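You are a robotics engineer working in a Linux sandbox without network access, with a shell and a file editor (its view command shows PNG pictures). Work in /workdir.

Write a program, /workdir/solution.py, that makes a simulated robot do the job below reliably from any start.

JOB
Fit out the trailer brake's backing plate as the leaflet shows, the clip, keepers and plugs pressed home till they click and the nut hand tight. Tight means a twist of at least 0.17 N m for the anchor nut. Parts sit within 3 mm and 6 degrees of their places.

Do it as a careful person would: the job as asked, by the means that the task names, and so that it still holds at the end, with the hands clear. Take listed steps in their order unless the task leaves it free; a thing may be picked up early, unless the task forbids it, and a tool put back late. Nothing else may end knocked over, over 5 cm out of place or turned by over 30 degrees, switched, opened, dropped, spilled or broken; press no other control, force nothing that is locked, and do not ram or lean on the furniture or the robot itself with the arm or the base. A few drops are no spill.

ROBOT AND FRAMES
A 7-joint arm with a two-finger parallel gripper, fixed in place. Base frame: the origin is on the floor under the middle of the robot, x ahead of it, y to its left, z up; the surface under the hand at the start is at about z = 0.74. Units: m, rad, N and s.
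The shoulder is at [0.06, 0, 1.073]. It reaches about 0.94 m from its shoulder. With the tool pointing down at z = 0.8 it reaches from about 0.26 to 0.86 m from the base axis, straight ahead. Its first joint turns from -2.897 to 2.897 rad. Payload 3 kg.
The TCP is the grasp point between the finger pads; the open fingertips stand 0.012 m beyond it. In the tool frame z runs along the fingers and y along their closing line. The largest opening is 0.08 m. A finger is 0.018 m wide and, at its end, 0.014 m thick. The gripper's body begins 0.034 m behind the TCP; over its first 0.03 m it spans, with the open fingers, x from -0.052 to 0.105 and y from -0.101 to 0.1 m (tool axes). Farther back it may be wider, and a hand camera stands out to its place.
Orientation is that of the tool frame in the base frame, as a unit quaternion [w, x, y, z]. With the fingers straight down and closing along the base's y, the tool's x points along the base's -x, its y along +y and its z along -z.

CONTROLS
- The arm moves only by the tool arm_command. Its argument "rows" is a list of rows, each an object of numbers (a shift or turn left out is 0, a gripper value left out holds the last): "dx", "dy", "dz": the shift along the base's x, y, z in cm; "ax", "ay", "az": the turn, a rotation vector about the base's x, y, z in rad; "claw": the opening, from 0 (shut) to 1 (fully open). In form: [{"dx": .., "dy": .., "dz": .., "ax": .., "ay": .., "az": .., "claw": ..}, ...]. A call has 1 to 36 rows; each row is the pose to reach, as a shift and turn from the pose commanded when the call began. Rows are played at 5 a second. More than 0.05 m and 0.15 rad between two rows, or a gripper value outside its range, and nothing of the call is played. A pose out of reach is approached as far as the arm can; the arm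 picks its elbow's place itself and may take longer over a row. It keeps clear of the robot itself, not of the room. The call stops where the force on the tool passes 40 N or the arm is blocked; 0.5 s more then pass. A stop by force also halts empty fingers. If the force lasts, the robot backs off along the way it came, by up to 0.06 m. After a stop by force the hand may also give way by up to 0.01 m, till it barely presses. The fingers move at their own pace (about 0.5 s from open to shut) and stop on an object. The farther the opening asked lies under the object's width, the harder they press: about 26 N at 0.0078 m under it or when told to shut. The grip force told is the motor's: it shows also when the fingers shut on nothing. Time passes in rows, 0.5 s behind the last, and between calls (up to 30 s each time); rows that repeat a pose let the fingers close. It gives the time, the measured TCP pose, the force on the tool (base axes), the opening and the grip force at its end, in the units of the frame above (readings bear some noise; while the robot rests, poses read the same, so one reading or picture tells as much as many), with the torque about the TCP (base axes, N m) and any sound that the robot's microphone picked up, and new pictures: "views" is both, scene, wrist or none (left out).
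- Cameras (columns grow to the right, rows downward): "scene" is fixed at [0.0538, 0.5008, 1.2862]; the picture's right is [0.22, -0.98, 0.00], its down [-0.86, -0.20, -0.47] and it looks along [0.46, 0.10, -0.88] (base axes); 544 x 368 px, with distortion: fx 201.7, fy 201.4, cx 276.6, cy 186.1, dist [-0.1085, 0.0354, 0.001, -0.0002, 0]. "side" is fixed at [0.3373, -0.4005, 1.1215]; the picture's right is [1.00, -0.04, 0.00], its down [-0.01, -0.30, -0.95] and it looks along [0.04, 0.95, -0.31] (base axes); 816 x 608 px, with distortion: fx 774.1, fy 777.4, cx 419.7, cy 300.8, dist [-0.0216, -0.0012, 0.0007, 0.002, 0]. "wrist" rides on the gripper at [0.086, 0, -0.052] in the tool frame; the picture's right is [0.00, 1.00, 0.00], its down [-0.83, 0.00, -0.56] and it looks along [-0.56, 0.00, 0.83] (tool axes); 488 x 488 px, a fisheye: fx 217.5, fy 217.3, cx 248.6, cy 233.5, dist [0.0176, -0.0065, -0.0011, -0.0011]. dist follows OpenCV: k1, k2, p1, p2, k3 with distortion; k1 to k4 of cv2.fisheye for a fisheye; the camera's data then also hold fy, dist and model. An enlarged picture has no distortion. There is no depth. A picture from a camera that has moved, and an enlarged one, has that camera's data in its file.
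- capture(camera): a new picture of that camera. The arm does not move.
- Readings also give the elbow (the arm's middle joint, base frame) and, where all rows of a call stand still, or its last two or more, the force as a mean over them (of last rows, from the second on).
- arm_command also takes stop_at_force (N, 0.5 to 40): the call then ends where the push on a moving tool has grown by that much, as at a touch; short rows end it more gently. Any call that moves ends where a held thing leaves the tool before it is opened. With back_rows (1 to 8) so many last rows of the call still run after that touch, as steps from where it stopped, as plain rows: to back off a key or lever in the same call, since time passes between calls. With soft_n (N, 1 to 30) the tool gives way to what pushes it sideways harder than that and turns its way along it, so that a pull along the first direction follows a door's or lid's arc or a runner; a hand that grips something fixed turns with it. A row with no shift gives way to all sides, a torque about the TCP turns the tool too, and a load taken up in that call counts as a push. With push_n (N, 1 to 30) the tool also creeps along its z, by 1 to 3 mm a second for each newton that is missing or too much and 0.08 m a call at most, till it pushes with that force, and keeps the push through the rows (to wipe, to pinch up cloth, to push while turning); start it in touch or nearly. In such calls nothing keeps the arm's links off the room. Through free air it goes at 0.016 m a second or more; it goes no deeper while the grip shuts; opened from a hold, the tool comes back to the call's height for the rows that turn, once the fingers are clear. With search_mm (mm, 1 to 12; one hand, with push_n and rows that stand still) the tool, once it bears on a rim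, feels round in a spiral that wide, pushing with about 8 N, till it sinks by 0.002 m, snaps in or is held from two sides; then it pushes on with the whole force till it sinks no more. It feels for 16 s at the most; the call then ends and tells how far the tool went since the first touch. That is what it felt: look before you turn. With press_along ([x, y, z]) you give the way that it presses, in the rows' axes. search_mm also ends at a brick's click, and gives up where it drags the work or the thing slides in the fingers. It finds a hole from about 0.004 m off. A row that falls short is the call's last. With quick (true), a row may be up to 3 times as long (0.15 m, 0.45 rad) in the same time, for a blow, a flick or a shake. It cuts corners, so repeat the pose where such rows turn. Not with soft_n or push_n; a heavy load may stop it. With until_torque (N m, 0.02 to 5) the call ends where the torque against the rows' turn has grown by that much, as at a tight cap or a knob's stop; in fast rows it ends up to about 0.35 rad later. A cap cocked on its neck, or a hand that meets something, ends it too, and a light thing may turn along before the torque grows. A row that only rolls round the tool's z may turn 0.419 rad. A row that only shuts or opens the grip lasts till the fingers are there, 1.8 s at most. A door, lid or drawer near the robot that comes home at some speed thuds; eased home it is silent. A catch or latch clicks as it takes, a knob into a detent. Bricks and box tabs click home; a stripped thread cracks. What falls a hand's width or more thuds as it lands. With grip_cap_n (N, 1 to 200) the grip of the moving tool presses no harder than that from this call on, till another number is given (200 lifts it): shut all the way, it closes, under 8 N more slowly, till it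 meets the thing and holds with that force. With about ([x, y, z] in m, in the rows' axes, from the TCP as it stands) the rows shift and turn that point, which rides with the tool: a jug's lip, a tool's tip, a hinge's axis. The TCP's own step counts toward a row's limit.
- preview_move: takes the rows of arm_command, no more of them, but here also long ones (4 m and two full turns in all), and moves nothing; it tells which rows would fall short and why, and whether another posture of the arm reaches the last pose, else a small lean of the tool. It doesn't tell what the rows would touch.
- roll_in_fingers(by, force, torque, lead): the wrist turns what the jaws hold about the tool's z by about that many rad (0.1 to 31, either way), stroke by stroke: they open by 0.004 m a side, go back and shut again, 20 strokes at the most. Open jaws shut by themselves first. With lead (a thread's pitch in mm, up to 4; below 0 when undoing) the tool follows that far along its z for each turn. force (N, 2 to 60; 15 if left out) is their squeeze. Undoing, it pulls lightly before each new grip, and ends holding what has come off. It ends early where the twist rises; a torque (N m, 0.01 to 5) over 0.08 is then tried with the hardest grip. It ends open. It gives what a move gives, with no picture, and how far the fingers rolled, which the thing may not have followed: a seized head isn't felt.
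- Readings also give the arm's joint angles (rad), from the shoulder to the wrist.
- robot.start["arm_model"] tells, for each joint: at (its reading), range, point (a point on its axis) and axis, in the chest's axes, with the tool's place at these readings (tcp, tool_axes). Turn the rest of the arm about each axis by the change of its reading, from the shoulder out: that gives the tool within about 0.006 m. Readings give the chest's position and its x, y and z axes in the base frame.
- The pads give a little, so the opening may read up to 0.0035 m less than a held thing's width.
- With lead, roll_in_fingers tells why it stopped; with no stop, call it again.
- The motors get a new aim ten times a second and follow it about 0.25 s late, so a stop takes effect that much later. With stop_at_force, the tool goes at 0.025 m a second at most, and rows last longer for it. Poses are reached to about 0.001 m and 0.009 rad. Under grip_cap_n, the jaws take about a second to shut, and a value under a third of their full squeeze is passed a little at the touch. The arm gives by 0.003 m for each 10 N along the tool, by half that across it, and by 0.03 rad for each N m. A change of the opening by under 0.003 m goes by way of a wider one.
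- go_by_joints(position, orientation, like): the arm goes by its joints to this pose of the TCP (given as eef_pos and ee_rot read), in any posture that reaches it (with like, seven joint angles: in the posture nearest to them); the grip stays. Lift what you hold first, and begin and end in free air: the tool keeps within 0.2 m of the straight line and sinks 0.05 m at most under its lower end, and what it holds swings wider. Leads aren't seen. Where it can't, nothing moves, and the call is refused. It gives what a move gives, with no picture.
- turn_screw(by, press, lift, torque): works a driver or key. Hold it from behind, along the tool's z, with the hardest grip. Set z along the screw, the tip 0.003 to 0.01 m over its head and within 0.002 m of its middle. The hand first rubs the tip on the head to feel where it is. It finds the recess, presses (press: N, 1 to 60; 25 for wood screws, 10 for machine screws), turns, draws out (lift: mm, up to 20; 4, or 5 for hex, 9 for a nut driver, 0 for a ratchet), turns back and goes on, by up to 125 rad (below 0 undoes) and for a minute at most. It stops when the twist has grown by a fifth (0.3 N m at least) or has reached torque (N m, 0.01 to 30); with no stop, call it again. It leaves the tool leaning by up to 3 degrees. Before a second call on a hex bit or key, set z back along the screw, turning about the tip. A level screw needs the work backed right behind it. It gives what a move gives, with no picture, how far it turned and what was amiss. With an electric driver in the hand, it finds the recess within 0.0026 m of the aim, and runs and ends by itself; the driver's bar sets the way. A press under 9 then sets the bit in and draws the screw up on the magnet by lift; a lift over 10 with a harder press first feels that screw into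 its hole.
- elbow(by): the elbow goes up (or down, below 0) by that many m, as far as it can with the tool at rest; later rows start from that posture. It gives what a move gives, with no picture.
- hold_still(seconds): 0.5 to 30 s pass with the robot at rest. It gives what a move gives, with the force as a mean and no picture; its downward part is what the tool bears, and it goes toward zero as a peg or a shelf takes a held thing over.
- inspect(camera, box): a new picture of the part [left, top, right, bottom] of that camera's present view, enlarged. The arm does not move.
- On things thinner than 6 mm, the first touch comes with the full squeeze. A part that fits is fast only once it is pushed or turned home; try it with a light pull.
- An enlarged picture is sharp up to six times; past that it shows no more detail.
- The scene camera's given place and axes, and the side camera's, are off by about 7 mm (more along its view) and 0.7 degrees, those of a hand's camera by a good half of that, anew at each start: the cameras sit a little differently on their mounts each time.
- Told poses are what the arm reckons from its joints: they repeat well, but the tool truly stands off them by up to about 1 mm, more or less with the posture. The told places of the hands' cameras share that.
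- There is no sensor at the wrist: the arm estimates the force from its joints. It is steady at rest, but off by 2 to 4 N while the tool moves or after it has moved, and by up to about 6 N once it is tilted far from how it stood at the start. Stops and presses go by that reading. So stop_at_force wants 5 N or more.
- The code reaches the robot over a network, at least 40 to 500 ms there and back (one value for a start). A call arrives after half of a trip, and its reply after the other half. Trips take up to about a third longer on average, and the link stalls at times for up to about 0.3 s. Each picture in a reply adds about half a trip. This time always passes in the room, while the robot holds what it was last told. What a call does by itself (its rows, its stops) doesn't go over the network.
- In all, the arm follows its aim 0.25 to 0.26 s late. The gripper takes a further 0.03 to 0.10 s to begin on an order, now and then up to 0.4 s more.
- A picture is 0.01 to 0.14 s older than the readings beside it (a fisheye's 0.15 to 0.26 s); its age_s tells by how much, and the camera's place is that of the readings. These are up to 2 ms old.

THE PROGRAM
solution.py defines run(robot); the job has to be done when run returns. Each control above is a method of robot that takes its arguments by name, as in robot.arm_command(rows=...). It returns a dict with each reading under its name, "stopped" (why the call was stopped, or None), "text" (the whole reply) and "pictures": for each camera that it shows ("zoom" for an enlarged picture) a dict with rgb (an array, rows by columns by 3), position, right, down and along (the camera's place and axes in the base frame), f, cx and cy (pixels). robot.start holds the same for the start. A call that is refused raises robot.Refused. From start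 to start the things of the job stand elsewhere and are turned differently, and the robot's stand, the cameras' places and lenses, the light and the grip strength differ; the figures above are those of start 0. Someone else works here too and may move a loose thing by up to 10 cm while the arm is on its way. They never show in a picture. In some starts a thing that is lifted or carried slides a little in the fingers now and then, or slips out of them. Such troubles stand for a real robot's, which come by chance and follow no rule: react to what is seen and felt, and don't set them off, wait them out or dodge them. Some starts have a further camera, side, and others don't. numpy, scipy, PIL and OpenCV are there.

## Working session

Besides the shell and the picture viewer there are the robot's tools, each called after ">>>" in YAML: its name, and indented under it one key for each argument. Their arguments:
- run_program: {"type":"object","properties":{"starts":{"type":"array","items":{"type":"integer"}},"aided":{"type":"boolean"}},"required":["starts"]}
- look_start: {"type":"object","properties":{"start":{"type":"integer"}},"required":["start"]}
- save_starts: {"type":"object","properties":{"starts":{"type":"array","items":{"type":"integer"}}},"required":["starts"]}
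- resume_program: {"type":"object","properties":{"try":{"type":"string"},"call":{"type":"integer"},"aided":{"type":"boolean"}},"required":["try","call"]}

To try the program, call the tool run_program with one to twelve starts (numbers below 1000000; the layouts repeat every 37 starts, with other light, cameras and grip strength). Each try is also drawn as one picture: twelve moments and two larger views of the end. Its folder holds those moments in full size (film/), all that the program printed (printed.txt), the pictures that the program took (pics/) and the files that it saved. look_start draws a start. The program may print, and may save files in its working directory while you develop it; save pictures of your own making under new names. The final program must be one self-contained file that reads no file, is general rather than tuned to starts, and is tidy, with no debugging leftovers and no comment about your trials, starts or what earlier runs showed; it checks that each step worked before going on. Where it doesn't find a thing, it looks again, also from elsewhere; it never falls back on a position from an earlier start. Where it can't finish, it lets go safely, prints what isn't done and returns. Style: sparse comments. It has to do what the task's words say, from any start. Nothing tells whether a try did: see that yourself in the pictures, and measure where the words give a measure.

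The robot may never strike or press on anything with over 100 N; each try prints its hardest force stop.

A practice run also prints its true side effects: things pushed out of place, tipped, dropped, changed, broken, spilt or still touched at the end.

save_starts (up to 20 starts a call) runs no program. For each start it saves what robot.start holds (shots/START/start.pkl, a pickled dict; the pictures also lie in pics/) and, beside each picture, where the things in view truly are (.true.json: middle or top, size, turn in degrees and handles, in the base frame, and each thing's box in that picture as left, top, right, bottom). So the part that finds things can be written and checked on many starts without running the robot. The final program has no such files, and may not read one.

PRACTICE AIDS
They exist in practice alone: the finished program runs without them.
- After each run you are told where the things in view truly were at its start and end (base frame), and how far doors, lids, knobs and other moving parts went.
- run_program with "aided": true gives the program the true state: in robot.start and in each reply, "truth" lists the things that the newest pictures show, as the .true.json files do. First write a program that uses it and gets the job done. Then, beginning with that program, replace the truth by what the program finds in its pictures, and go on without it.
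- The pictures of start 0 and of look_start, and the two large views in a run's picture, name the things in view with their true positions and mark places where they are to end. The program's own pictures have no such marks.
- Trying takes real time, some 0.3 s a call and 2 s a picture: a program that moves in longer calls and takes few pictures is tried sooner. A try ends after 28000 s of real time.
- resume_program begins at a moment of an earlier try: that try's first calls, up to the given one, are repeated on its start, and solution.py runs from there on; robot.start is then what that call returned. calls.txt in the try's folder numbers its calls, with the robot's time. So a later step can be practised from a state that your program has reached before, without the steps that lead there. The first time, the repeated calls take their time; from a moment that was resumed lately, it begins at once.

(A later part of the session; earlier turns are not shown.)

>>> run_program:
  starts: [85,86,87,88,89,90,91,92,93,94,95,96]

```text
start 85: the program ran to its end; ended at 1091 s after 615 calls; force stops 0; side effects: none; picture: runs/030_start85/film.png
truly, at the start (base frame, m): curved magnet lever middle [0.471, 0.473, 0.782], turned -45.0 degrees; short green spring middle [0.226, 0.386, 0.751], turned 97.0 degrees; round brake magnet middle [0.301, 0.437, 0.759], turned 19.0 degrees; brown lined brake shoe middle [0.363, 0.658, 0.766], turned 33.0 degrees; grey lined brake shoe middle [0.796, 0.115, 0.769], turned -45.0 degrees; star wheel adjuster middle [0.696, -0.057, 0.763], turned -54.0 degrees; spring seat middle [0.766, 0.267, 0.76], turned -45.0 degrees; red hold down spring middle [0.88, 0.071, 0.76], turned -46.0 degrees; spring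 seat middle [0.799, 0.233, 0.76], turned -45.0 degrees; red hold down spring middle [0.704, 0.148, 0.76], turned -140.0 degrees; wide anchor washer middle [0.601, 0.099, 0.759], turned -45.0 degrees; white magnet clip middle [0.274, 0.57, 0.756], turned -24.0 degrees; gold spring keeper middle [0.617, 0.033, 0.754], turned -143.0 degrees; rubber blanking plug middle [0.772, 0.338, 0.749], turned 172.0 degrees; gold spring keeper middle [0.703, 0.421, 0.746], turned 126.0 degrees; rubber blanking plug middle [0.496, 0.094, 0.751], turned 128.0 degrees
truly, at the end (base frame, m): curved magnet lever middle [0.548, 0.326, 0.786], turned -45.0 degrees; short green spring middle [0.526, 0.264, 0.775], turned 91.0 degrees; round brake magnet middle [0.526, 0.264, 0.791], turned -16.0 degrees; brown lined brake shoe middle [0.521, 0.36, 0.781], turned -45.0 degrees; grey lined brake shoe middle [0.623, 0.259, 0.781], turned -45.0 degrees; star wheel adjuster middle [0.495, 0.233, 0.779], turned -45.0 degrees; spring seat middle [0.499, 0.377, 0.786], turned 136.0 degrees; red hold down spring middle [0.639, 0.237, 0.8], turned -91.0 degrees; spring seat middle [0.639, 0.236, 0.786], turned 29.0 degrees; red hold down spring middle [0.5, 0.377, 0.8], turned -94.0 degrees; wide anchor washer middle [0.642, 0.379, 0.785], turned 39.0 degrees; white magnet clip middle [0.527, 0.264, 0.809], turned -59.0 degrees; gold spring keeper middle [0.5, 0.377, 0.817], turned -98.0 degrees; rubber blanking plug middle [0.6, 0.253, 0.771], turned -114.0 degrees; gold spring keeper middle [0.639, 0.237, 0.817], turned 141.0 degrees; rubber blanking plug middle [0.63, 0.296, 0.771], turned 105.0 degrees

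start 86: the program ran to its end; ended at 1223 s after 647 calls; force stops 0; side effects: none; picture: runs/030_start86/film.png
truly, at the start (base frame, m): curved magnet lever middle [0.471, 0.544, 0.782], turned -45.0 degrees; short green spring middle [0.335, 0.345, 0.751], turned 96.0 degrees; round brake magnet middle [0.227, 0.453, 0.757], turned 161.0 degrees; brown lined brake shoe middle [0.271, 0.601, 0.767], turned 53.0 degrees; grey lined brake shoe middle [0.896, 0.164, 0.769], turned 115.0 degrees; star wheel adjuster middle [0.657, 0.073, 0.763], turned 39.0 degrees; spring seat middle [0.766, 0.337, 0.76], turned -45.0 degrees; red hold down spring middle [0.667, -0.016, 0.751], turned -36.0 degrees; spring seat middle [0.799, 0.304, 0.76], turned -45.0 degrees; red hold down spring middle [0.743, 0.032, 0.76], turned 177.0 degrees; wide anchor washer middle [0.601, 0.17, 0.759], turned -45.0 degrees; white magnet clip middle [0.338, 0.689, 0.756], turned 82.0 degrees; gold spring keeper middle [0.537, 0.127, 0.746], turned -129.0 degrees; rubber blanking plug middle [0.58, 0.079, 0.751], turned -52.0 degrees; gold spring keeper middle [0.473, 0.23, 0.754], turned -120.0 degrees; rubber blanking plug middle [0.808, 0.032, 0.749], turned 134.0 degrees
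truly, at the end (base frame, m): curved magnet lever middle [0.548, 0.398, 0.786], turned -45.0 degrees; short green spring middle [0.527, 0.337, 0.775], turned 29.0 degrees; round brake magnet middle [0.527, 0.337, 0.791], turned 14.0 degrees; brown lined brake shoe middle [0.522, 0.432, 0.781], turned -45.0 degrees; grey lined brake shoe middle [0.624, 0.331, 0.781], turned -45.0 degrees; star wheel adjuster middle [0.496, 0.306, 0.779], turned 135.0 degrees; spring seat middle [0.5, 0.449, 0.786], turned -20.0 degrees; red hold down spring middle [0.499, 0.45, 0.8], turned 78.0 degrees; spring seat middle [0.639, 0.309, 0.786], turned -43.0 degrees; red hold down spring middle [0.641, 0.309, 0.8], turned 152.0 degrees; wide anchor washer middle [0.641, 0.451, 0.785], turned 40.0 degrees; white magnet clip middle [0.527, 0.337, 0.809], turned 40.0 degrees; gold spring keeper middle [0.64, 0.309, 0.817], turned -103.0 degrees; rubber blanking plug middle [0.631, 0.368, 0.772], turned 14.0 degrees; gold spring keeper middle [0.5, 0.449, 0.817], turned -75.0 degrees; rubber blanking plug middle [0.601, 0.325, 0.772], turned 119.0 degrees

start 87: the program ran to its end; ended at 1085 s after 585 calls; force stops 0; side effects: none; picture: runs/030_start87/film.png
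truly, at the start (base frame, m): curved magnet lever middle [0.506, 0.509, 0.782], turned -45.0 degrees; short green spring middle [0.423, 0.273, 0.755], turned 40.0 degrees; round brake magnet middle [0.402, 0.407, 0.759], turned -64.0 degrees; brown lined brake shoe middle [0.419, 0.577, 0.769], turned -45.0 degrees; grey lined brake shoe middle [0.946, 0.196, 0.766], turned 150.0 degrees; star wheel adjuster middle [0.764, 0.042, 0.763], turned -101.0 degrees; spring seat middle [0.801, 0.302, 0.76], turned -45.0 degrees; red hold down spring middle [0.804, 0.39, 0.751], turned -172.0 degrees; spring seat middle [0.834, 0.269, 0.76], turned -45.0 degrees; red hold down spring middle [0.647, 0.083, 0.76], turned -143.0 degrees; wide anchor washer middle [0.636, 0.134, 0.759], turned -45.0 degrees; white magnet clip middle [0.391, 0.665, 0.756], turned 151.0 degrees; gold spring keeper middle [0.829, 0.075, 0.754], turned 18.0 degrees; rubber blanking plug middle [0.73, 0.226, 0.758], turned 123.0 degrees; gold spring keeper middle [0.676, 0.165, 0.754], turned 84.0 degrees; rubber blanking plug middle [0.688, 0.115, 0.758], turned -22.0 degrees
truly, at the end (base frame, m): curved magnet lever middle [0.583, 0.361, 0.786], turned -44.0 degrees; short green spring middle [0.562, 0.299, 0.775], turned -21.0 degrees; round brake magnet middle [0.563, 0.299, 0.791], turned -60.0 degrees; brown lined brake shoe middle [0.556, 0.396, 0.781], turned -45.0 degrees; grey lined brake shoe middle [0.658, 0.294, 0.781], turned -44.0 degrees; star wheel adjuster middle [0.53, 0.269, 0.779], turned -45.0 degrees; spring seat middle [0.534, 0.413, 0.786], turned -30.0 degrees; red hold down spring middle [0.674, 0.273, 0.8], turned 113.0 degrees; spring seat middle [0.674, 0.272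, 0.786], turned -45.0 degrees; red hold down spring middle [0.534, 0.413, 0.8], turned -67.0 degrees; wide anchor washer middle [0.676, 0.416, 0.785], turned 40.0 degrees; white magnet clip middle [0.562, 0.299, 0.809], turned 107.0 degrees; gold spring keeper middle [0.674, 0.273, 0.817], turned -27.0 degrees; rubber blanking plug middle [0.635, 0.289, 0.772], turned 68.0 degrees; gold spring keeper middle [0.534, 0.413, 0.817], turned 139.0 degrees; rubber blanking plug middle [0.665, 0.332, 0.772], turned 4.0 degrees

start 88: the program ran to its end; ended at 958 s after 545 calls; force stops 0; side effects: none; picture: runs/030_start88/film.png
truly, at the start (base frame, m): curved magnet lever middle [0.4, 0.473, 0.782], turned -45.0 degrees; short green spring middle [0.462, 0.554, 0.755], turned -50.0 degrees; round brake magnet middle [0.206, 0.602, 0.756], turned 166.0 degrees; brown lined brake shoe middle [0.182, 0.436, 0.769], turned 37.0 degrees; grey lined brake shoe middle [0.725, 0.115, 0.769], turned -45.0 degrees; star wheel adjuster middle [0.611, -0.004, 0.767], turned -45.0 degrees; spring seat middle [0.695, 0.267, 0.76], turned -45.0 degrees; red hold down spring middle [0.833, 0.199, 0.751], turned 131.0 degrees; spring seat middle [0.728, 0.233, 0.76], turned -45.0 degrees; red hold down spring middle [0.675, 0.382, 0.751], turned 178.0 degrees; wide anchor washer middle [0.53, 0.099, 0.759], turned -45.0 degrees; white magnet clip middle [0.348, 0.228, 0.756], turned 58.0 degrees; gold spring keeper middle [0.794, 0.07, 0.754], turned 61.0 degrees; rubber blanking plug middle [0.839, 0.098, 0.758], turned 103.0 degrees; gold spring keeper middle [0.584, 0.128, 0.754], turned 79.0 degrees; rubber blanking plug middle [0.675, -0.042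, 0.758], turned -7.0 degrees
truly, at the end (base frame, m): curved magnet lever middle [0.477, 0.327, 0.786], turned -45.0 degrees; short green spring middle [0.457, 0.265, 0.775], turned -99.0 degrees; round brake magnet middle [0.457, 0.266, 0.791], turned 103.0 degrees; brown lined brake shoe middle [0.451, 0.361, 0.781], turned -45.0 degrees; grey lined brake shoe middle [0.552, 0.259, 0.781], turned -44.0 degrees; star wheel adjuster middle [0.425, 0.233, 0.779], turned -45.0 degrees; spring seat middle [0.428, 0.377, 0.786], turned 140.0 degrees; red hold down spring middle [0.568, 0.238, 0.8], turned -144.0 degrees; spring seat middle [0.569, 0.238, 0.786], turned 40.0 degrees; red hold down spring middle [0.429, 0.377, 0.8], turned -78.0 degrees; wide anchor washer middle [0.571, 0.379, 0.785], turned 40.0 degrees; white magnet clip middle [0.457, 0.265, 0.809], turned 53.0 degrees; gold spring keeper middle [0.568, 0.237, 0.817], turned 87.0 degrees; rubber blanking plug middle [0.529, 0.254, 0.771], turned -172.0 degrees; gold spring keeper middle [0.428, 0.377, 0.817], turned 124.0 degrees; rubber blanking plug middle [0.559, 0.297, 0.771], turned 19.0 degrees

start 89: the program ran to its end; ended at 1178 s after 699 calls; force stops 0; side effects: none; picture: runs/030_start89/film.png
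truly, at the start (base frame, m): curved magnet lever middle [0.364, 0.65, 0.782], turned -45.0 degrees; short green spring middle [0.187, 0.607, 0.755], turned -150.0 degrees; round brake magnet middle [0.17, 0.777, 0.756], turned -67.0 degrees; brown lined brake shoe middle [0.278, 0.718, 0.769], turned -45.0 degrees; grey lined brake shoe middle [0.77, 0.239, 0.766], turned -118.0 degrees; star wheel adjuster middle [0.54, 0.187, 0.763], turned -56.0 degrees; spring seat middle [0.66, 0.443, 0.76], turned -45.0 degrees; red hold down spring middle [0.657, 0.537, 0.751], turned 116.0 degrees; spring seat middle [0.693, 0.41, 0.76], turned -45.0 degrees; red hold down spring middle [0.636, 0.367, 0.76], turned 145.0 degrees; wide anchor washer middle [0.495, 0.276, 0.759], turned -45.0 degrees; white magnet clip middle [0.404, 0.247, 0.747], turned 138.0 degrees; gold spring keeper middle [0.723, 0.452, 0.75], turned 72.0 degrees; rubber blanking plug middle [0.581, 0.081, 0.749], turned 115.0 degrees; gold spring keeper middle [0.672, 0.178, 0.754], turned -131.0 degrees; rubber blanking plug middle [0.549, 0.109, 0.749], turned 174.0 degrees
truly, at the end (base frame, m): curved magnet lever middle [0.441, 0.506, 0.786], turned -46.0 degrees; short green spring middle [0.42, 0.445, 0.775], turned -145.0 degrees; round brake magnet middle [0.419, 0.445, 0.791], turned -112.0 degrees; brown lined brake shoe middle [0.415, 0.539, 0.781], turned -45.0 degrees; grey lined brake shoe middle [0.517, 0.437, 0.781], turned -44.0 degrees; star wheel adjuster middle [0.389, 0.413, 0.779], turned -45.0 degrees; spring seat middle [0.393, 0.555, 0.786], turned -124.0 degrees; red hold down spring middle [0.534, 0.415, 0.8], turned -149.0 degrees; spring seat middle [0.533,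 0.416, 0.786], turned 90.0 degrees; red hold down spring middle [0.393, 0.556, 0.8], turned 112.0 degrees; wide anchor washer middle [0.535, 0.558, 0.785], turned 41.0 degrees; white magnet clip middle [0.419, 0.445, 0.809], turned 93.0 degrees; gold spring keeper middle [0.533, 0.415, 0.817], turned -177.0 degrees; rubber blanking plug middle [0.494, 0.432, 0.772], turned -169.0 degrees; gold spring keeper middle [0.393, 0.555, 0.817], turned -106.0 degrees; rubber blanking plug middle [0.524, 0.475, 0.772], turned 18.0 degrees

start 90: the program ran to its end; ended at 1001 s after 588 calls; force stops 0; side effects: none; picture: runs/030_start90/film.png
truly, at the start (base frame, m): curved magnet lever middle [0.294, 0.579, 0.782], turned -45.0 degrees; short green spring middle [0.19, 0.508, 0.755], turned 124.0 degrees; round brake magnet middle [0.12, 0.487, 0.759], turned -134.0 degrees; brown lined brake shoe middle [0.178, 0.752, 0.769], turned 134.0 degrees; grey lined brake shoe middle [0.619, 0.221, 0.769], turned -45.0 degrees; star wheel adjuster middle [0.659, 0.088, 0.754], turned 148.0 degrees; spring seat middle [0.589, 0.373, 0.76], turned -45.0 degrees; red hold down spring middle [0.675, 0.162, 0.76], turned 27.0 degrees; spring seat middle [0.622, 0.339, 0.76], turned -45.0 degrees; red hold down spring middle [0.595, 0.083, 0.76], turned -13.0 degrees; wide anchor washer middle [0.424, 0.205, 0.759], turned -45.0 degrees; white magnet clip middle [0.199, 0.575, 0.756], turned 139.0 degrees; gold spring keeper middle [0.694, 0.363, 0.746], turned -146.0 degrees; rubber blanking plug middle [0.443, 0.084, 0.749], turned -65.0 degrees; gold spring keeper middle [0.632, 0.432, 0.746], turned -179.0 degrees; rubber blanking plug middle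 [0.207, 0.321, 0.751], turned 134.0 degrees
truly, at the end (base frame, m): curved magnet lever middle [0.371, 0.433, 0.786], turned -44.0 degrees; short green spring middle [0.35, 0.371, 0.775], turned 109.0 degrees; round brake magnet middle [0.351, 0.371, 0.791], turned -168.0 degrees; brown lined brake shoe middle [0.345, 0.468, 0.781], turned -45.0 degrees; grey lined brake shoe middle [0.447, 0.366, 0.781], turned -45.0 degrees; star wheel adjuster middle [0.32, 0.341, 0.779], turned 135.0 degrees; spring seat middle [0.323, 0.484, 0.786], turned -60.0 degrees; red hold down spring middle [0.462, 0.344, 0.8], turned -18.0 degrees; spring seat middle [0.463, 0.344, 0.786], turned -100.0 degrees; red hold down spring middle [0.322, 0.484, 0.8], turned 92.0 degrees; wide anchor washer middle [0.465, 0.486, 0.785], turned 40.0 degrees; white magnet clip middle [0.351, 0.371, 0.809], turned 105.0 degrees; gold spring keeper middle [0.463, 0.344, 0.817], turned -120.0 degrees; rubber blanking plug middle [0.454, 0.403, 0.772], turned -128.0 degrees; gold spring keeper middle [0.323, 0.484, 0.817], turned -134.0 degrees; rubber blanking plug middle [0.424, 0.36, 0.772], turned -127.0 degrees

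start 91: the program ran to its end; ended at 1249 s after 709 calls; force stops 0; side effects: none; picture: runs/030_start91/film.png
truly, at the start (base frame, m): curved magnet lever middle [0.471, 0.544, 0.782], turned -45.0 degrees; short green spring middle [0.262, 0.401, 0.746], turned 25.0 degrees; round brake magnet middle [0.328, 0.342, 0.755], turned -105.0 degrees; brown lined brake shoe middle [0.344, 0.701, 0.769], turned 84.0 degrees; grey lined brake shoe middle [0.894, 0.19, 0.766], turned -99.0 degrees; star wheel adjuster middle [0.414, 0.249, 0.754], turned 141.0 degrees; spring seat middle [0.766, 0.337, 0.76], turned -45.0 degrees; red hold down spring middle [0.694, 0.206, 0.76], turned -160.0 degrees; spring seat middle [0.799, 0.304, 0.76], turned -45.0 degrees; red hold down spring middle [0.499, 0.16, 0.749], turned -45.0 degrees; wide anchor washer middle [0.601, 0.17, 0.759], turned -45.0 degrees; white magnet clip middle [0.241, 0.456, 0.756], turned 106.0 degrees; gold spring keeper middle [0.485, 0.214, 0.754], turned -67.0 degrees; rubber blanking plug middle [0.716, 0.049, 0.758], turned -16.0 degrees; gold spring keeper middle [0.569, 0.11, 0.75], turned -150.0 degrees; rubber blanking plug middle [0.732, 0.009, 0.758], turned -126.0 degrees
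truly, at the end (base frame, m): curved magnet lever middle [0.548, 0.397, 0.786], turned -45.0 degrees; short green spring middle [0.526, 0.336, 0.775], turned -19.0 degrees; round brake magnet middle [0.527, 0.335, 0.791], turned -142.0 degrees; brown lined brake shoe middle [0.521, 0.432, 0.781], turned -46.0 degrees; grey lined brake shoe middle [0.623, 0.33, 0.781], turned -45.0 degrees; star wheel adjuster middle [0.495, 0.304, 0.779], turned 135.0 degrees; spring seat middle [0.499, 0.448, 0.786], turned 165.0 degrees; red hold down spring middle [0.64, 0.309, 0.8], turned -139.0 degrees; spring seat middle [0.639, 0.307, 0.786], turned -35.0 degrees; red hold down spring middle [0.499, 0.448, 0.8], turned 143.0 degrees; wide anchor washer middle [0.642, 0.45, 0.785], turned 39.0 degrees; white magnet clip middle [0.527, 0.336, 0.809], turned 71.0 degrees; gold spring keeper middle [0.5, 0.448, 0.817], turned -92.0 degrees; rubber blanking plug middle [0.63, 0.367, 0.772], turned 10.0 degrees; gold spring keeper middle [0.639, 0.308, 0.817], turned -55.0 degrees; rubber blanking plug middle [0.6, 0.324, 0.771], turned -40.0 degrees

start 92: the program ran to its end; ended at 1010 s after 632 calls; force stops 0; side effects: none; picture: runs/030_start92/film.png
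truly, at the start (base frame, m): curved magnet lever middle [0.506, 0.367, 0.782], turned -45.0 degrees; short green spring middle [0.332, 0.509, 0.75], turned -108.0 degrees; round brake magnet middle [0.399, 0.269, 0.759], turned 115.0 degrees; brown lined brake shoe middle [0.379, 0.428, 0.769], turned -45.0 degrees; grey lined brake shoe middle [0.831, 0.009, 0.769], turned -45.0 degrees; star wheel adjuster middle [0.75, -0.165, 0.763], turned 130.0 degrees; spring seat middle [0.801, 0.161, 0.76], turned -45.0 degrees; red hold down spring middle [0.779, 0.081, 0.76], turned -73.0 degrees; spring seat middle [0.834, 0.127, 0.76], turned -45.0 degrees; red hold down spring middle [0.659, -0.103, 0.76], turned -147.0 degrees; wide anchor washer middle [0.636, -0.007, 0.759], turned -45.0 degrees; white magnet clip middle [0.39, 0.123, 0.747], turned -22.0 degrees; gold spring keeper middle [0.812, -0.137, 0.754], turned -160.0 degrees; rubber blanking plug middle [0.684, -0.025, 0.758], turned -46.0 degrees; gold spring keeper middle [0.947, -0.013, 0.754], turned 68.0 degrees; rubber blanking plug middle [0.567, -0.047, 0.749], turned 93.0 degrees
truly, at the end (base frame, m): curved magnet lever middle [0.584, 0.22, 0.786], turned -45.0 degrees; round brake magnet middle [0.563, 0.158, 0.791], turned 120.0 degrees; brown lined brake shoe middle [0.558, 0.255, 0.781], turned -45.0 degrees; grey lined brake shoe middle [0.659, 0.153, 0.781], turned -45.0 degrees; star wheel adjuster middle [0.532, 0.129, 0.779], turned 135.0 degrees; spring seat middle [0.536, 0.271, 0.786], turned -30.0 degrees; red hold down spring middle [0.676, 0.131, 0.8], turned -118.0 degrees; spring seat middle [0.675, 0.131, 0.786], turned 80.0 degrees; red hold down spring middle [0.536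, 0.271, 0.8], turned -62.0 degrees; wide anchor washer middle [0.678, 0.273, 0.785], turned 40.0 degrees; white magnet clip middle [0.564, 0.158, 0.809], turned -26.0 degrees; gold spring keeper middle [0.536, 0.271, 0.817], turned -85.0 degrees; rubber blanking plug middle [0.637, 0.148, 0.772], turned 59.0 degrees; gold spring keeper middle [0.676, 0.131, 0.817], turned -48.0 degrees; rubber blanking plug middle [0.667, 0.19, 0.772], turned 28.0 degrees; anchor nut middle [0.678, 0.273, 0.793], turned 49.0 degrees

start 93: the program ran to its end; ended at 1111 s after 624 calls; force stops 0; side effects: none; picture: runs/030_start93/film.png
truly, at the start (base frame, m): curved magnet lever middle [0.449, 0.383, 0.774], turned -31.0 degrees; short green spring middle [0.253, 0.21, 0.751], turned -44.0 degrees; round brake magnet middle [0.375, 0.089, 0.756], turned -73.0 degrees; brown lined brake shoe middle [0.248, 0.417, 0.769], turned 126.0 degrees; grey lined brake shoe middle [0.796, -0.026, 0.769], turned -45.0 degrees; star wheel adjuster middle [0.648, -0.132, 0.763], turned -121.0 degrees; spring seat middle [0.766, 0.125, 0.76], turned -45.0 degrees; red hold down spring middle [0.738, 0.249, 0.751], turned -78.0 degrees; spring seat middle [0.799, 0.092, 0.76], turned -45.0 degrees; red hold down spring middle [0.835, 0.144, 0.751], turned -135.0 degrees; wide anchor washer middle [0.601, -0.042, 0.759], turned -45.0 degrees; white magnet clip middle [0.296, 0.295, 0.756], turned -49.0 degrees; gold spring keeper middle [0.543, -0.077, 0.75], turned -131.0 degrees; rubber blanking plug middle [0.885, 0.112, 0.749], turned 53.0 degrees; gold spring keeper middle [0.849, -0.137, 0.746], turned -68.0 degrees; rubber blanking plug middle [0.725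, 0.022, 0.758], turned -98.0 degrees
truly, at the end (base frame, m): curved magnet lever middle [0.548, 0.186, 0.786], turned -45.0 degrees; short green spring middle [0.526, 0.124, 0.775], turned -174.0 degrees; round brake magnet middle [0.526, 0.124, 0.791], turned -41.0 degrees; brown lined brake shoe middle [0.521, 0.22, 0.781], turned -45.0 degrees; grey lined brake shoe middle [0.624, 0.119, 0.781], turned -45.0 degrees; star wheel adjuster middle [0.496, 0.093, 0.779], turned 135.0 degrees; spring seat middle [0.5, 0.236, 0.786], turned -39.0 degrees; red hold down spring middle [0.5, 0.238, 0.8], turned -153.0 degrees; spring seat middle [0.64, 0.096, 0.786], turned 60.0 degrees; red hold down spring middle [0.641, 0.097, 0.8], turned -59.0 degrees; wide anchor washer middle [0.643, 0.239, 0.785], turned 40.0 degrees; white magnet clip middle [0.527, 0.124, 0.809], turned -84.0 degrees; gold spring keeper middle [0.5, 0.237, 0.817], turned -28.0 degrees; rubber blanking plug middle [0.601, 0.113, 0.772], turned -32.0 degrees; gold spring keeper middle [0.64, 0.097, 0.817], turned -23.0 degrees; rubber blanking plug middle [0.631, 0.156, 0.771], turned -62.0 degrees

start 94: the program ran to its end; ended at 1000 s after 593 calls; force stops 1, the hardest at 40 N; side effects: none; picture: runs/030_start94/film.png
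truly, at the start (base frame, m): curved magnet lever middle [0.364, 0.579, 0.782], turned -45.0 degrees; short green spring middle [0.215, 0.389, 0.746], turned -67.0 degrees; round brake magnet middle [0.174, 0.453, 0.759], turned -147.0 degrees; brown lined brake shoe middle [0.299, 0.711, 0.769], turned 125.0 degrees; grey lined brake shoe middle [0.69, 0.221, 0.769], turned -45.0 degrees; star wheel adjuster middle [0.759, 0.153, 0.763], turned -164.0 degrees; spring seat middle [0.66, 0.373, 0.76], turned -45.0 degrees; red hold down spring middle [0.827, 0.363, 0.751], turned 165.0 degrees; spring seat middle [0.693, 0.339, 0.76], turned -45.0 degrees; red hold down spring middle [0.609, 0.06, 0.76], turned 158.0 degrees; wide anchor washer middle [0.495, 0.205, 0.759], turned -45.0 degrees; white magnet clip middle [0.167, 0.523, 0.756], turned 52.0 degrees; gold spring keeper middle [0.433, 0.157, 0.746], turned 59.0 degrees; rubber blanking plug middle [0.624, 0.498, 0.749], turned 93.0 degrees; gold spring keeper middle [0.699, 0.103, 0.754], turned -48.0 degrees; rubber blanking plug middle [0.498, 0.103, 0.751], turned -48.0 degrees
truly, at the end (base frame, m): curved magnet lever middle [0.442, 0.433, 0.786], turned -45.0 degrees; short green spring middle [0.421, 0.372, 0.775], turned -109.0 degrees; round brake magnet middle [0.421, 0.372, 0.791], turned 178.0 degrees; brown lined brake shoe middle [0.416, 0.467, 0.781], turned -45.0 degrees; grey lined brake shoe middle [0.517, 0.365, 0.781], turned -45.0 degrees; star wheel adjuster middle [0.391, 0.34, 0.779], turned -45.0 degrees; spring seat middle [0.393, 0.484, 0.786], turned 170.0 degrees; red hold down spring middle [0.534, 0.343, 0.8], turned -150.0 degrees; spring seat middle [0.532, 0.343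, 0.786], turned 30.0 degrees; red hold down spring middle [0.394, 0.483, 0.8], turned 103.0 degrees; wide anchor washer middle [0.536, 0.485, 0.785], turned 39.0 degrees; white magnet clip middle [0.421, 0.371, 0.809], turned 7.0 degrees; gold spring keeper middle [0.393, 0.483, 0.817], turned 34.0 degrees; rubber blanking plug middle [0.494, 0.359, 0.772], turned 147.0 degrees; gold spring keeper middle [0.533, 0.343, 0.817], turned 6.0 degrees; rubber blanking plug middle [0.524, 0.402, 0.772], turned 53.0 degrees

start 95: the program ran to its end; ended at 1030 s after 671 calls; force stops 0; side effects: none; picture: runs/030_start95/film.png
truly, at the start (base frame, m): curved magnet lever middle [0.294, 0.65, 0.782], turned -45.0 degrees; short green spring middle [0.128, 0.477, 0.746], turned 150.0 degrees; round brake magnet middle [0.107, 0.569, 0.759], turned 179.0 degrees; brown lined brake shoe middle [0.115, 0.804, 0.767], turned 108.0 degrees; grey lined brake shoe middle [0.646, 0.226, 0.766], turned -125.0 degrees; star wheel adjuster middle [0.531, 0.336, 0.763], turned 69.0 degrees; spring seat middle [0.589, 0.443, 0.76], turned -45.0 degrees; red hold down spring middle [0.364, 0.223, 0.749], turned 135.0 degrees; spring seat middle [0.622, 0.41, 0.76], turned -45.0 degrees; red hold down spring middle [0.34, 0.243, 0.751], turned 133.0 degrees; wide anchor washer middle [0.424, 0.276, 0.759], turned -45.0 degrees; white magnet clip middle [0.169, 0.423, 0.747], turned 143.0 degrees; gold spring keeper middle [0.734, 0.29, 0.754], turned -149.0 degrees; rubber blanking plug middle [0.545, 0.571, 0.749], turned 19.0 degrees; gold spring keeper middle [0.431, 0.171, 0.746], turned -129.0 degrees; rubber blanking plug middle [0.238, 0.359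, 0.749], turned -105.0 degrees
truly, at the end (base frame, m): curved magnet lever middle [0.372, 0.504, 0.786], turned -45.0 degrees; short green spring middle [0.35, 0.442, 0.775], turned 113.0 degrees; round brake magnet middle [0.35, 0.442, 0.791], turned 123.0 degrees; brown lined brake shoe middle [0.345, 0.538, 0.781], turned -45.0 degrees; grey lined brake shoe middle [0.447, 0.437, 0.781], turned -45.0 degrees; star wheel adjuster middle [0.319, 0.411, 0.779], turned 135.0 degrees; spring seat middle [0.324, 0.555, 0.786], turned -16.0 degrees; red hold down spring middle [0.464, 0.414, 0.8], turned -34.0 degrees; spring seat middle [0.463, 0.414, 0.786], turned -100.0 degrees; red hold down spring middle [0.324, 0.555, 0.8], turned 108.0 degrees; wide anchor washer middle [0.466, 0.557, 0.785], turned 39.0 degrees; white magnet clip middle [0.35, 0.443, 0.809], turned 108.0 degrees; gold spring keeper middle [0.463, 0.415, 0.817], turned -104.0 degrees; rubber blanking plug middle [0.424, 0.431, 0.771], turned 93.0 degrees; gold spring keeper middle [0.324, 0.555, 0.817], turned -103.0 degrees; rubber blanking plug middle [0.455, 0.474, 0.771], turned -169.0 degrees

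start 96: the program ran to its end; ended at 1107 s after 633 calls; force stops 0; side effects: none; picture: runs/030_start96/film.png
truly, at the start (base frame, m): curved magnet lever middle [0.364, 0.579, 0.782], turned -45.0 degrees; short green spring middle [0.279, 0.505, 0.755], turned 86.0 degrees; round brake magnet middle [0.127, 0.48, 0.756], turned 4.0 degrees; brown lined brake shoe middle [0.255, 0.73, 0.769], turned -57.0 degrees; grey lined brake shoe middle [0.69, 0.221, 0.769], turned -45.0 degrees; star wheel adjuster middle [0.657, 0.067, 0.763], turned 51.0 degrees; spring seat middle [0.66, 0.373, 0.76], turned -45.0 degrees; red hold down spring middle [0.675, 0.447, 0.751], turned 180.0 degrees; spring seat middle [0.693, 0.339, 0.76], turned -45.0 degrees; red hold down spring middle [0.607, 0.262, 0.76], turned -33.0 degrees; wide anchor washer middle [0.495, 0.205, 0.759], turned -45.0 degrees; white magnet clip middle [0.289, 0.294, 0.747], turned 120.0 degrees; gold spring keeper middle [0.511, 0.07, 0.746], turned 96.0 degrees; rubber blanking plug middle [0.325, 0.266, 0.751], turned -47.0 degrees; gold spring keeper middle [0.596, 0.514, 0.746], turned -178.0 degrees; rubber blanking plug middle [0.377, 0.212, 0.751], turned 134.0 degrees
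truly, at the end (base frame, m): curved magnet lever middle [0.441, 0.432, 0.786], turned -45.0 degrees; short green spring middle [0.42, 0.371, 0.775], turned 20.0 degrees; round brake magnet middle [0.419, 0.371, 0.791], turned -112.0 degrees; brown lined brake shoe middle [0.415, 0.466, 0.781], turned -45.0 degrees; grey lined brake shoe middle [0.517, 0.366, 0.781], turned -44.0 degrees; star wheel adjuster middle [0.39, 0.34, 0.779], turned 135.0 degrees; spring seat middle [0.393, 0.483, 0.786], turned 140.0 degrees; red hold down spring middle [0.533, 0.343, 0.8], turned -105.0 degrees; spring seat middle [0.532, 0.343, 0.786], turned 30.0 degrees; red hold down spring middle [0.393, 0.483, 0.8], turned -56.0 degrees; wide anchor washer middle [0.535, 0.485, 0.785], turned 39.0 degrees; white magnet clip middle [0.42, 0.371, 0.809], turned 106.0 degrees; gold spring keeper middle [0.393, 0.483, 0.817], turned 152.0 degrees; rubber blanking plug middle [0.524, 0.402, 0.772], turned -83.0 degrees; gold spring keeper middle [0.533, 0.343, 0.817], turned 139.0 degrees; rubber blanking plug middle [0.494, 0.36, 0.772], turned -179.0 degrees
```

```bash
cd /workdir; for d in runs/030*; do echo "$d printed: $(cat $d/printed.txt | head -3 | cut -c1-200) strokes $(grep -c ' stroke ' $d/log.txt)"; grep -E " stroke " $d/log.txt | tail -1 | cut -c1-150; grep -E " tight |nut lost|Traceback| done" $d/log.txt | cut -c1-150; sed -n '/ tight /,$p' $d/log.txt | grep check; done
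```

```text
runs/030_start85 printed:  strokes 18
 606  1075 stroke [21.6 21.6 21.6 21.6 21.6 21.6] 29.70 [4.8 4.2 1.1] [0.6 -0.2 -0.3] -0.23
 611  1085 tight [21.6 21.6 24.6] 30.40 [3.5 -0.8 1.4] [0.2 -1.0 -0.5]
 614  1088 done
 614  1088 check 0.23 0.74 [-0.2 0.2 0.4 0.5 0.3 643.0]
runs/030_start86 printed:  strokes 18
 638  1206 stroke [21.5 21.5 21.5 21.5 21.5 21.5] 34.90 [-1.8 -1.6 1.9] [0.4 0.0 -0.4] 0.59
 643  1216 tight [21.5 21.5 24.1] 34.90 [2.1 0.8 1.3] [0.8 0.8 -0.3]
 646  1219 done
 646  1219 check 0.27 0.70 [0.5 0.5 0.6 -0.2 -0.3 568.1]
runs/030_start87 printed:  strokes 18
 576  1068 stroke [21.6 21.6 21.6 21.6 21.6 21.6] 30.90 [-0.2 0.7 1.2] [0.1 -0.4 -1.3] 0.37
 581  1078 tight [21.6 21.6 24.1] 40.20 [-0.5 -1.8 2.9] [-0.4 -0.3 -0.4]
 584  1081 done
 584  1081 check 0.28 0.75 [-0.6 0.2 0.2 0.1 -0.3 588.0]
runs/030_start88 printed:  strokes 18
 536   942 stroke [21.6 21.6 21.6 21.6 21.6 21.6] 26.30 [-0.4 -2.5 -0.4] [-0.4 0.0 -0.1] 0.12
 541   951 tight [21.6 22.0 24.5] 25.70 [0.2 -2.0 1.4] [-0.7 -0.2 0.0]
 544   954 done
 544   954 check 0.21 0.72 [-0.3 -0.2 0.0 0.8 0.0 716.4]
runs/030_start89 printed:  strokes 18
 690  1163 stroke [21.5 21.5 21.5 21.5 21.5 21.5] 25.90 [2.6 -6.1 -0.4] [1.1 0.5 -0.0] 0.31
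 695  1172 tight [21.5 22.0 24.5] 26.00 [2.3 -2.5 1.7] [0.2 1.6 0.1]
 698  1175 done
 698  1175 check 0.20 0.61 [-0.8 1.1 0.8 -0.9 -0.2 718.6]
runs/030_start90 printed:  strokes 18
 579   986 stroke [21.6 21.6 21.6 21.6 21.6 21.6] 21.10 [0.6 -5.2 1.2] [0.6 0.2 -0.6] 0.45
 584   995 tight [21.6 22.7 24.6] 20.70 [-0.7 -2.7 2.7] [-0.0 0.7 -0.3]
 587   998 done
 587   998 check 0.23 0.69 [-0.0 0.2 0.2 -0.2 -0.1 772.5]
runs/030_start91 printed:  strokes 18
 700  1233 stroke [21.4 21.4 21.4 21.4 21.4 21.4] 29.90 [0.5 1.9 1.4] [-0.1 0.2 -0.3] 0.14
 705  1243 tight [21.4 21.4 24.3] 30.30 [-0.5 0.4 -0.6] [-0.1 -0.5 -0.7]
 708  1246 done
 708  1246 check 0.25 0.70 [-0.3 0.2 0.3 0.8 -0.2 615.3]
runs/030_start92 printed:  strokes 18
 623   995 stroke [21.4 21.4 21.4 21.4 21.4 21.4] 31.90 [-5.1 1.1 0.7] [-0.2 0.2 -0.4] 0.07
 628  1004 tight [21.4 21.4 24.2] 41.50 [-1.8 0.6 -1.1] [0.2 -0.6 -0.5]
 631  1007 done
 631  1007 check 0.24 0.73 [0.0 0.7 0.8 -0.2 -0.7 638.2]
runs/030_start93 printed:  strokes 18
 615  1095 stroke [21.4 21.4 21.4 21.4 21.4 21.4] 33.70 [-1.8 -2.2 1.2] [0.5 -0.3 -0.3] -0.10
 620  1104 tight [21.4 21.4 24.3] 33.70 [-3.0 0.2 -0.1] [0.3 0.1 0.4]
 623  1107 done
 623  1107 check 0.22 0.63 [0.3 0.4 0.4 0.0 -0.4 613.6]
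runs/030_start94 printed:  strokes 18
 584   985 stroke [21.6 21.6 21.6 21.6 21.6 21.6] 30.10 [3.3 3.1 -0.6] [0.6 -0.2 -0.2] -0.24
 589   994 tight [21.6 21.6 24.4] 29.90 [0.9 1.8 0.2] [-0.0 -0.3 -0.3]
 592   997 done
 592   997 check 0.27 0.79 [-0.2 0.4 0.5 -0.0 0.4 642.8]
runs/030_start95 printed:  strokes 18
 662  1016 stroke [21.4 21.4 21.4 21.4 21.4 21.4] 24.20 [-2.3 0.4 0.2] [-0.2 -0.0 -0.2] 0.18
 667  1024 tight [21.4 22.0 24.8] 24.40 [0.4 1.3 -0.2] [1.0 -0.5 -0.3]
 670  1027 done
 670  1027 check 0.18 0.63 [0.3 0.6 0.5 1.2 -0.5 726.0]
runs/030_start96 printed:  strokes 18
 624  1091 stroke [21.5 21.5 21.5 21.5 21.5 21.5] 31.30 [0.6 -1.9 -0.6] [-0.7 -0.2 -0.4] 0.43
 629  1100 tight [21.5 21.5 24.4] 37.80 [-0.9 -0.8 0.1] [-0.3 -0.4 -0.3]
 632  1104 done
 632  1104 check 0.29 0.77 [-0.2 0.6 0.7 -0.1 0.1 657.0]
```

```bash
cd /workdir && python3 summ.py '030*' 130 | head -150
```

```text
##### runs/030_start85
16  462 844 inserted [-0.1 0.3 9.1 0.9 -3.2 3.2] stopped in row 9: the force on the tool changed by as much as was asked
##### runs/030_start86
5  152 305 drawn 4.69 [0.4 -0.8 1.5 -3.2 0.4 2.7] None 7.80
6  180 365 examine plug [('plug', (0.57)), ('seat', (0.16)), ('nut', (0.26))] moved [-0.8 -0.1 0.3] tilt 90.00 gap 0.28
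6  228 476 inserted [0.5 -0.4 9.0 -2.4 -6.5 2.9] stopped in row 3: the force on the tool changed by as much as was asked
8  269 557 travel failed stopped in row 10: the held thing left the tool
8  270 559 lost adjuster [158.1 -132.1 52.2]
8  294 590 stock 17 wash
9  334 661 inserted [0.3 0.2 1.7 -5.3 -1.5 -1.1] stopped in row 21: the force on the tool changed by as much as was asked
16  494 960 inserted [-0.6 -0.6 8.7 3.8 1.2 -0.4] stopped in row 10: the force on the tool changed by as much as was asked
##### runs/030_start87
5  151 294 drawn 10.92 [0.6 0.1 -0.0 2.4 2.0 -3.4] None 7.90
9  274 526 inserted [0.4 -0.2 1.8 3.3 -0.4 -5.2] stopped in row 18: the force on the tool changed by as much as was asked
16  432 819 inserted [-0.3 -0.3 8.4 4.3 1.8 1.0] stopped in row 9: the force on the tool changed by as much as was asked
##### runs/030_start88
5  149 267 in hand 1.00 [0.4 -0.6 2.7 8.0 -4.5 3.7] 7.90
##### runs/030_start89
0  52 89 inserted [0.7 0.2 11.6 -0.4 -3.7 -7.1] stopped in row 15: the force on the tool changed by as much as was asked
0  53 91 inserted [2.3 1.1 8.0 -5.6 -6.8 -4.4] stopped in row 7: the force on the tool changed by as much as was asked
0  54 92 inserted [1.7 0.3 4.0 4.1 -3.5 4.6] None [8.2 0.4 5.7]
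0  55 94 inserted [1.4 0.2 1.7 10.0 2.2 2.9] None [10.7 -0.4 9.2]
1  76 128 inserted [0.2 -0.1 1.6 -3.2 -4.6 2.0] None [1.7 -1.9 -0.3]
2  92 156 in hand 1.00 [0.2 0.0 2.8 -0.3 -1.3 0.0] 49.50
4  138 234 inserted [0.1 0.1 39.6 -8.4 0.8 -5.7] stopped in row 7: the force on the tool changed by as much as was asked
4  139 236 inserted [0.5 0.6 35.9 -0.9 -3.2 0.7] stopped in row 7: the force on the tool changed by as much as was asked
4  140 238 inserted [-0.1 0.1 34.7 -2.3 -5.6 0.7] stopped in row 4: the force on the tool changed by as much as was asked
4  143 240 in hand 1.00 [7.2 0.4 -2.3 -5.4 201.0 -0.3] 8.00
4  153 265 pregrasp 0.03 shift [0.1 -0.0 0.1] astray 0.13 tool tilt 1.20 hold [0.0 121.7 35.2] open 15.00
4  153 265 no take True
4  157 272 examine brown shoe [('brown shoe', (0.25)), ('grey shoe', (0.15))] moved [7.8 -2.8 49.2] tilt 37.00 gap -4.40
4  177 291 stock 17 grey
4  195 332 inserted [0.4 0.6 40.1 -4.3 1.3 -1.9] stopped in row 8: the force on the tool changed by as much as was asked
4  196 334 inserted [0.2 0.4 37.9 -5.6 -1.2 -1.9] stopped in row 7: the force on the tool changed by as much as was asked
4  197 336 inserted [0.7 0.9 37.8 -6.2 0.7 -3.9] stopped in row 5: the force on the tool changed by as much as was asked
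4  200 338 in hand 1.00 [3.5 -0.1 -1.6 3.1 89.9 7.4] 8.00
4  207 350 inserted [0.5 -0.4 3.0 0.8 3.2 -0.1] None [2.4 -2.5 -4.7]
5  221 376 in hand 1.00 [-2.8 -0.6 1.0 10.2 -9.7 13.3] 8.00
5  228 389 inserted [-0.4 0.3 17.4 -1.3 1.9 3.7] stopped in row 14: the force on the tool changed by as much as was asked
6  259 437 inserted [-0.0 -0.5 9.5 -9.1 -2.0 6.5] stopped in row 2: the force on the tool changed by as much as was asked
6  262 447 felt [-0.4 -1.0 4.8 22.3 -9.6 2.0] stopped in row 2: it sank and bears again, or is held from two sides
7  286 486 inserted [-0.8 -0.0 9.2 4.9 4.6 -1.8] stopped in row 3: the force on the tool changed by as much as was asked
7  298 506 felt [-0.8 -1.2 4.9 16.5 -5.7 1.5] stopped in row 2: it sank and bears again, or is held from two sides
8  321 546 inserted [0.3 0.5 2.9 3.0 -0.2 -2.2] stopped in row 18: the force on the tool changed by as much as was asked
8  322 547 inserted [-0.0 0.1 2.8 -0.2 -8.0 4.1] None [1.5 -1.5 7.0]
9  351 592 inserted [0.1 0.0 36.9 1.2 3.7 -2.9] stopped in row 6: the force on the tool changed by as much as was asked
9  352 593 inserted [0.1 0.6 35.7 1.2 3.7 -2.9] stopped in row 6: the force on the tool changed by as much as was asked
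9  355 596 in hand 1.00 [-0.2 -0.0 -1.1 0.1 -448.2 0.0] 21.00
9  377 635 inserted [0.0 0.1 1.9 -0.4 -3.4 -6.5] None [1.5 -1.5 4.3]
10  398 673 inserted [0.9 -0.3 9.5 0.1 -2.9 2.0] stopped in row 15: the force on the tool changed by as much as was asked
10  399 675 inserted [0.4 -0.2 2.3 1.2 -5.5 -8.7] None [3.6 -3.4 4.2]
11  413 697 in hand 1.00 [0.0 0.7 10.4 0.1 -1.2 0.0] 16.00
11  415 702 in hand 1.00 [-0.1 -0.7 5.9 -0.2 -7.3 -0.0] 16.00
12  436 738 in hand 1.00 [0.1 0.4 -1.7 -0.2 -159.2 -0.0] 16.30
12  439 748 in hand 1.00 [-0.1 -0.2 0.1 -0.3 144.8 -0.1] 16.30
12  446 759 inserted [-0.3 0.7 2.6 3.1 -2.3 -4.4] stopped in row 16: the force on the tool changed by as much as was asked
13  460 779 in hand 1.00 [0.1 0.8 0.8 -0.0 136.7 0.0] 21.00
13  462 784 in hand 1.00 [-0.0 -0.8 0.3 -0.0 -121.3 0.0] 20.80
15  525 895 inserted [-0.1 -0.1 2.0 0.4 0.7 -2.0] stopped in row 15: the force on the tool changed by as much as was asked
16  546 930 inserted [-0.2 -1.2 8.9 -1.5 1.3 5.7] stopped in row 10: the force on the tool changed by as much as was asked
16  698 1175 check 0.20 0.61 [-0.8 1.1 0.8 -0.9 -0.2 718.6]
##### runs/030_start90
5  150 260 in hand 1.00 [-0.2 -0.1 2.7 -0.2 -6.4 -0.7] 8.00
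16  406 708 examine nut [('nut', (0.53))] moved [1.0 -0.2 1.3] tilt 31.00 gap 1.54
16  435 758 inserted [-0.1 -0.6 8.5 -4.2 -1.4 1.9] stopped in row 9: the force on the tool changed by as much as was asked
##### runs/030_start91
0  62 112 travel failed stopped in row 6: the held thing left the tool
0  63 114 lost lever [-208.4 -48.7 90.4]
0  83 131 stock 17 grey
5  201 367 drawn 3.25 [0.8 -0.5 4.4 -0.4 -1.3 0.4] None 7.70
12  408 746 pregrasp 0.01 shift [-0.3 -0.2 -0.3] astray 0.48 tool tilt 0.00 hold [-0.0 0.0 2.0] open 24.90
12  408 746 no take True
12  412 752 examine red spring [('red spring', (0.1))] moved [7.0 0.4 -1.1] tilt 78.10 gap 0.04
12  432 771 stock 17 wash
16  519 918 examine nut [('nut', (0.56))] moved [0.6 3.4 -1.9] tilt 90.00 gap -0.83
16  521 922 pregrasp 0.22 shift [0.6 0.0 -0.0] astray 0.45 tool tilt 31.50 hold [3.0 -0.0 10.6] open 33.63
16  521 922 no take True
16  527 937 pregrasp 0.22 shift [0.1 0.1 -0.5] astray 0.49 tool tilt 31.50 hold [3.0 -0.0 10.6] open 33.63
16  556 1000 inserted [-0.0 0.1 8.6 -3.9 1.0 7.3] stopped in row 9: the force on the tool changed by as much as was asked
##### runs/030_start92
1  69 114 in hand 1.00 [-0.2 0.2 -2.5 -0.1 -275.0 -0.0] 20.80
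1  76 125 inserted [-0.1 0.4 2.5 2.1 0.1 3.6] None [-1.7 -0.3 0.3]
4  126 200 examine brown shoe [('brown shoe', (0.19)), ('grey shoe', (-0.02))] moved [31.4 -8.5 56.5] tilt 31.60 gap 4.47
4  146 220 stock 16 grey
16  448 720 stock 17 nut 
16  479 772 inserted [-0.3 0.3 8.6 1.6 -1.7 -1.1] stopped in row 9: the force on the tool changed by as much as was asked
##### runs/030_start93
8  230 455 examine adjuster [('adjuster', (0.3))] moved [-9.2 4.1 0.1] tilt 90.90 gap 0.08
8  255 488 stock 17 wash
16  433 801 travel failed stopped in row 13: the held thing left the tool
16  434 802 lost nut [180.7 -9.5 56.0]
16  454 822 stock 17 nut 
16  471 852 inserted [-0.2 -0.4 8.5 4.5 -4.5 -6.2] stopped in row 10: the force on the tool changed by as much as was asked
##### runs/030_start94
7  230 410 inserted [-0.3 -0.3 8.1 2.2 -2.0 -0.4] stopped in row 4: the force on the tool changed by as much as was asked
16  440 763 inserted [0.4 0.5 9.9 -4.2 -3.8 5.9] stopped in row 10: the force on the tool changed by as much as was asked
##### runs/030_start95
0  50 82 inserted [0.2 0.0 1.7 1.1 0.3 2.9] None [0.6 0.3 0.6]
1  66 107 in hand 1.00 [0.1 0.1 3.1 -0.0 21.1 -0.0] 21.10
4  130 215 in hand 1.00 [-2.7 0.0 3.5 -4.4 -70.8 -0.2] 7.70
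9  244 399 inserted [0.4 0.1 1.7 -0.3 -2.4 -5.3] None [-0.5 -0.3 2.1]
14  372 609 lost keeper [379.4 102.5 35.0]
14  392 626 stock 17 wash
16  445 710 travel failed stopped in row 11: the held thing left the tool
16  446 711 lost nut [223.2 -25.1 35.1]
16  466 726 stock 17 nut 
16  478 746 travel failed stopped in row 11: the held thing left the tool
16  479 748 lost nut [166.4 5.7 59.0]
16  499 762 stock 17 nut 
16  670 1027 check 0.18 0.63 [0.3 0.6 0.5 1.2 -0.5 726.0]
##### runs/030_start96
16  480 859 inserted [-0.1 0.2 9.0 -0.4 -7.1 0.1] stopped in row 10: the force on the tool changed by as much as was asked
```

```bash
cd /workdir; ls runs/030_start90; tail -12 runs/030_start90/calls.txt | cut -c1-300; ls runs | sed -n '/02[4-7]/p'; ls tmp/nut*
```

```text
calls.log
calls.txt
film
film.png
keep
log.txt
pics
printed.txt
solution.py
start.pkl
state
577 983.0 s arm_command
578 984.3 s arm_command
579 985.5 s arm_command
580 986.9 s arm_command
581 991.0 s arm_command
582 992.2 s arm_command
583 993.4 s arm_command
584 994.7 s arm_command
585 995.9 s arm_command
586 997.9 s arm_command
587 998.1 s inspect
588 1001.0 s arm_command
024_start76
025_start76
026_start76
026_start77
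026_start78
026_start79
027_start76
tmp/nutx.py
tmp/nutx2.py
tmp/nutx3.py
```

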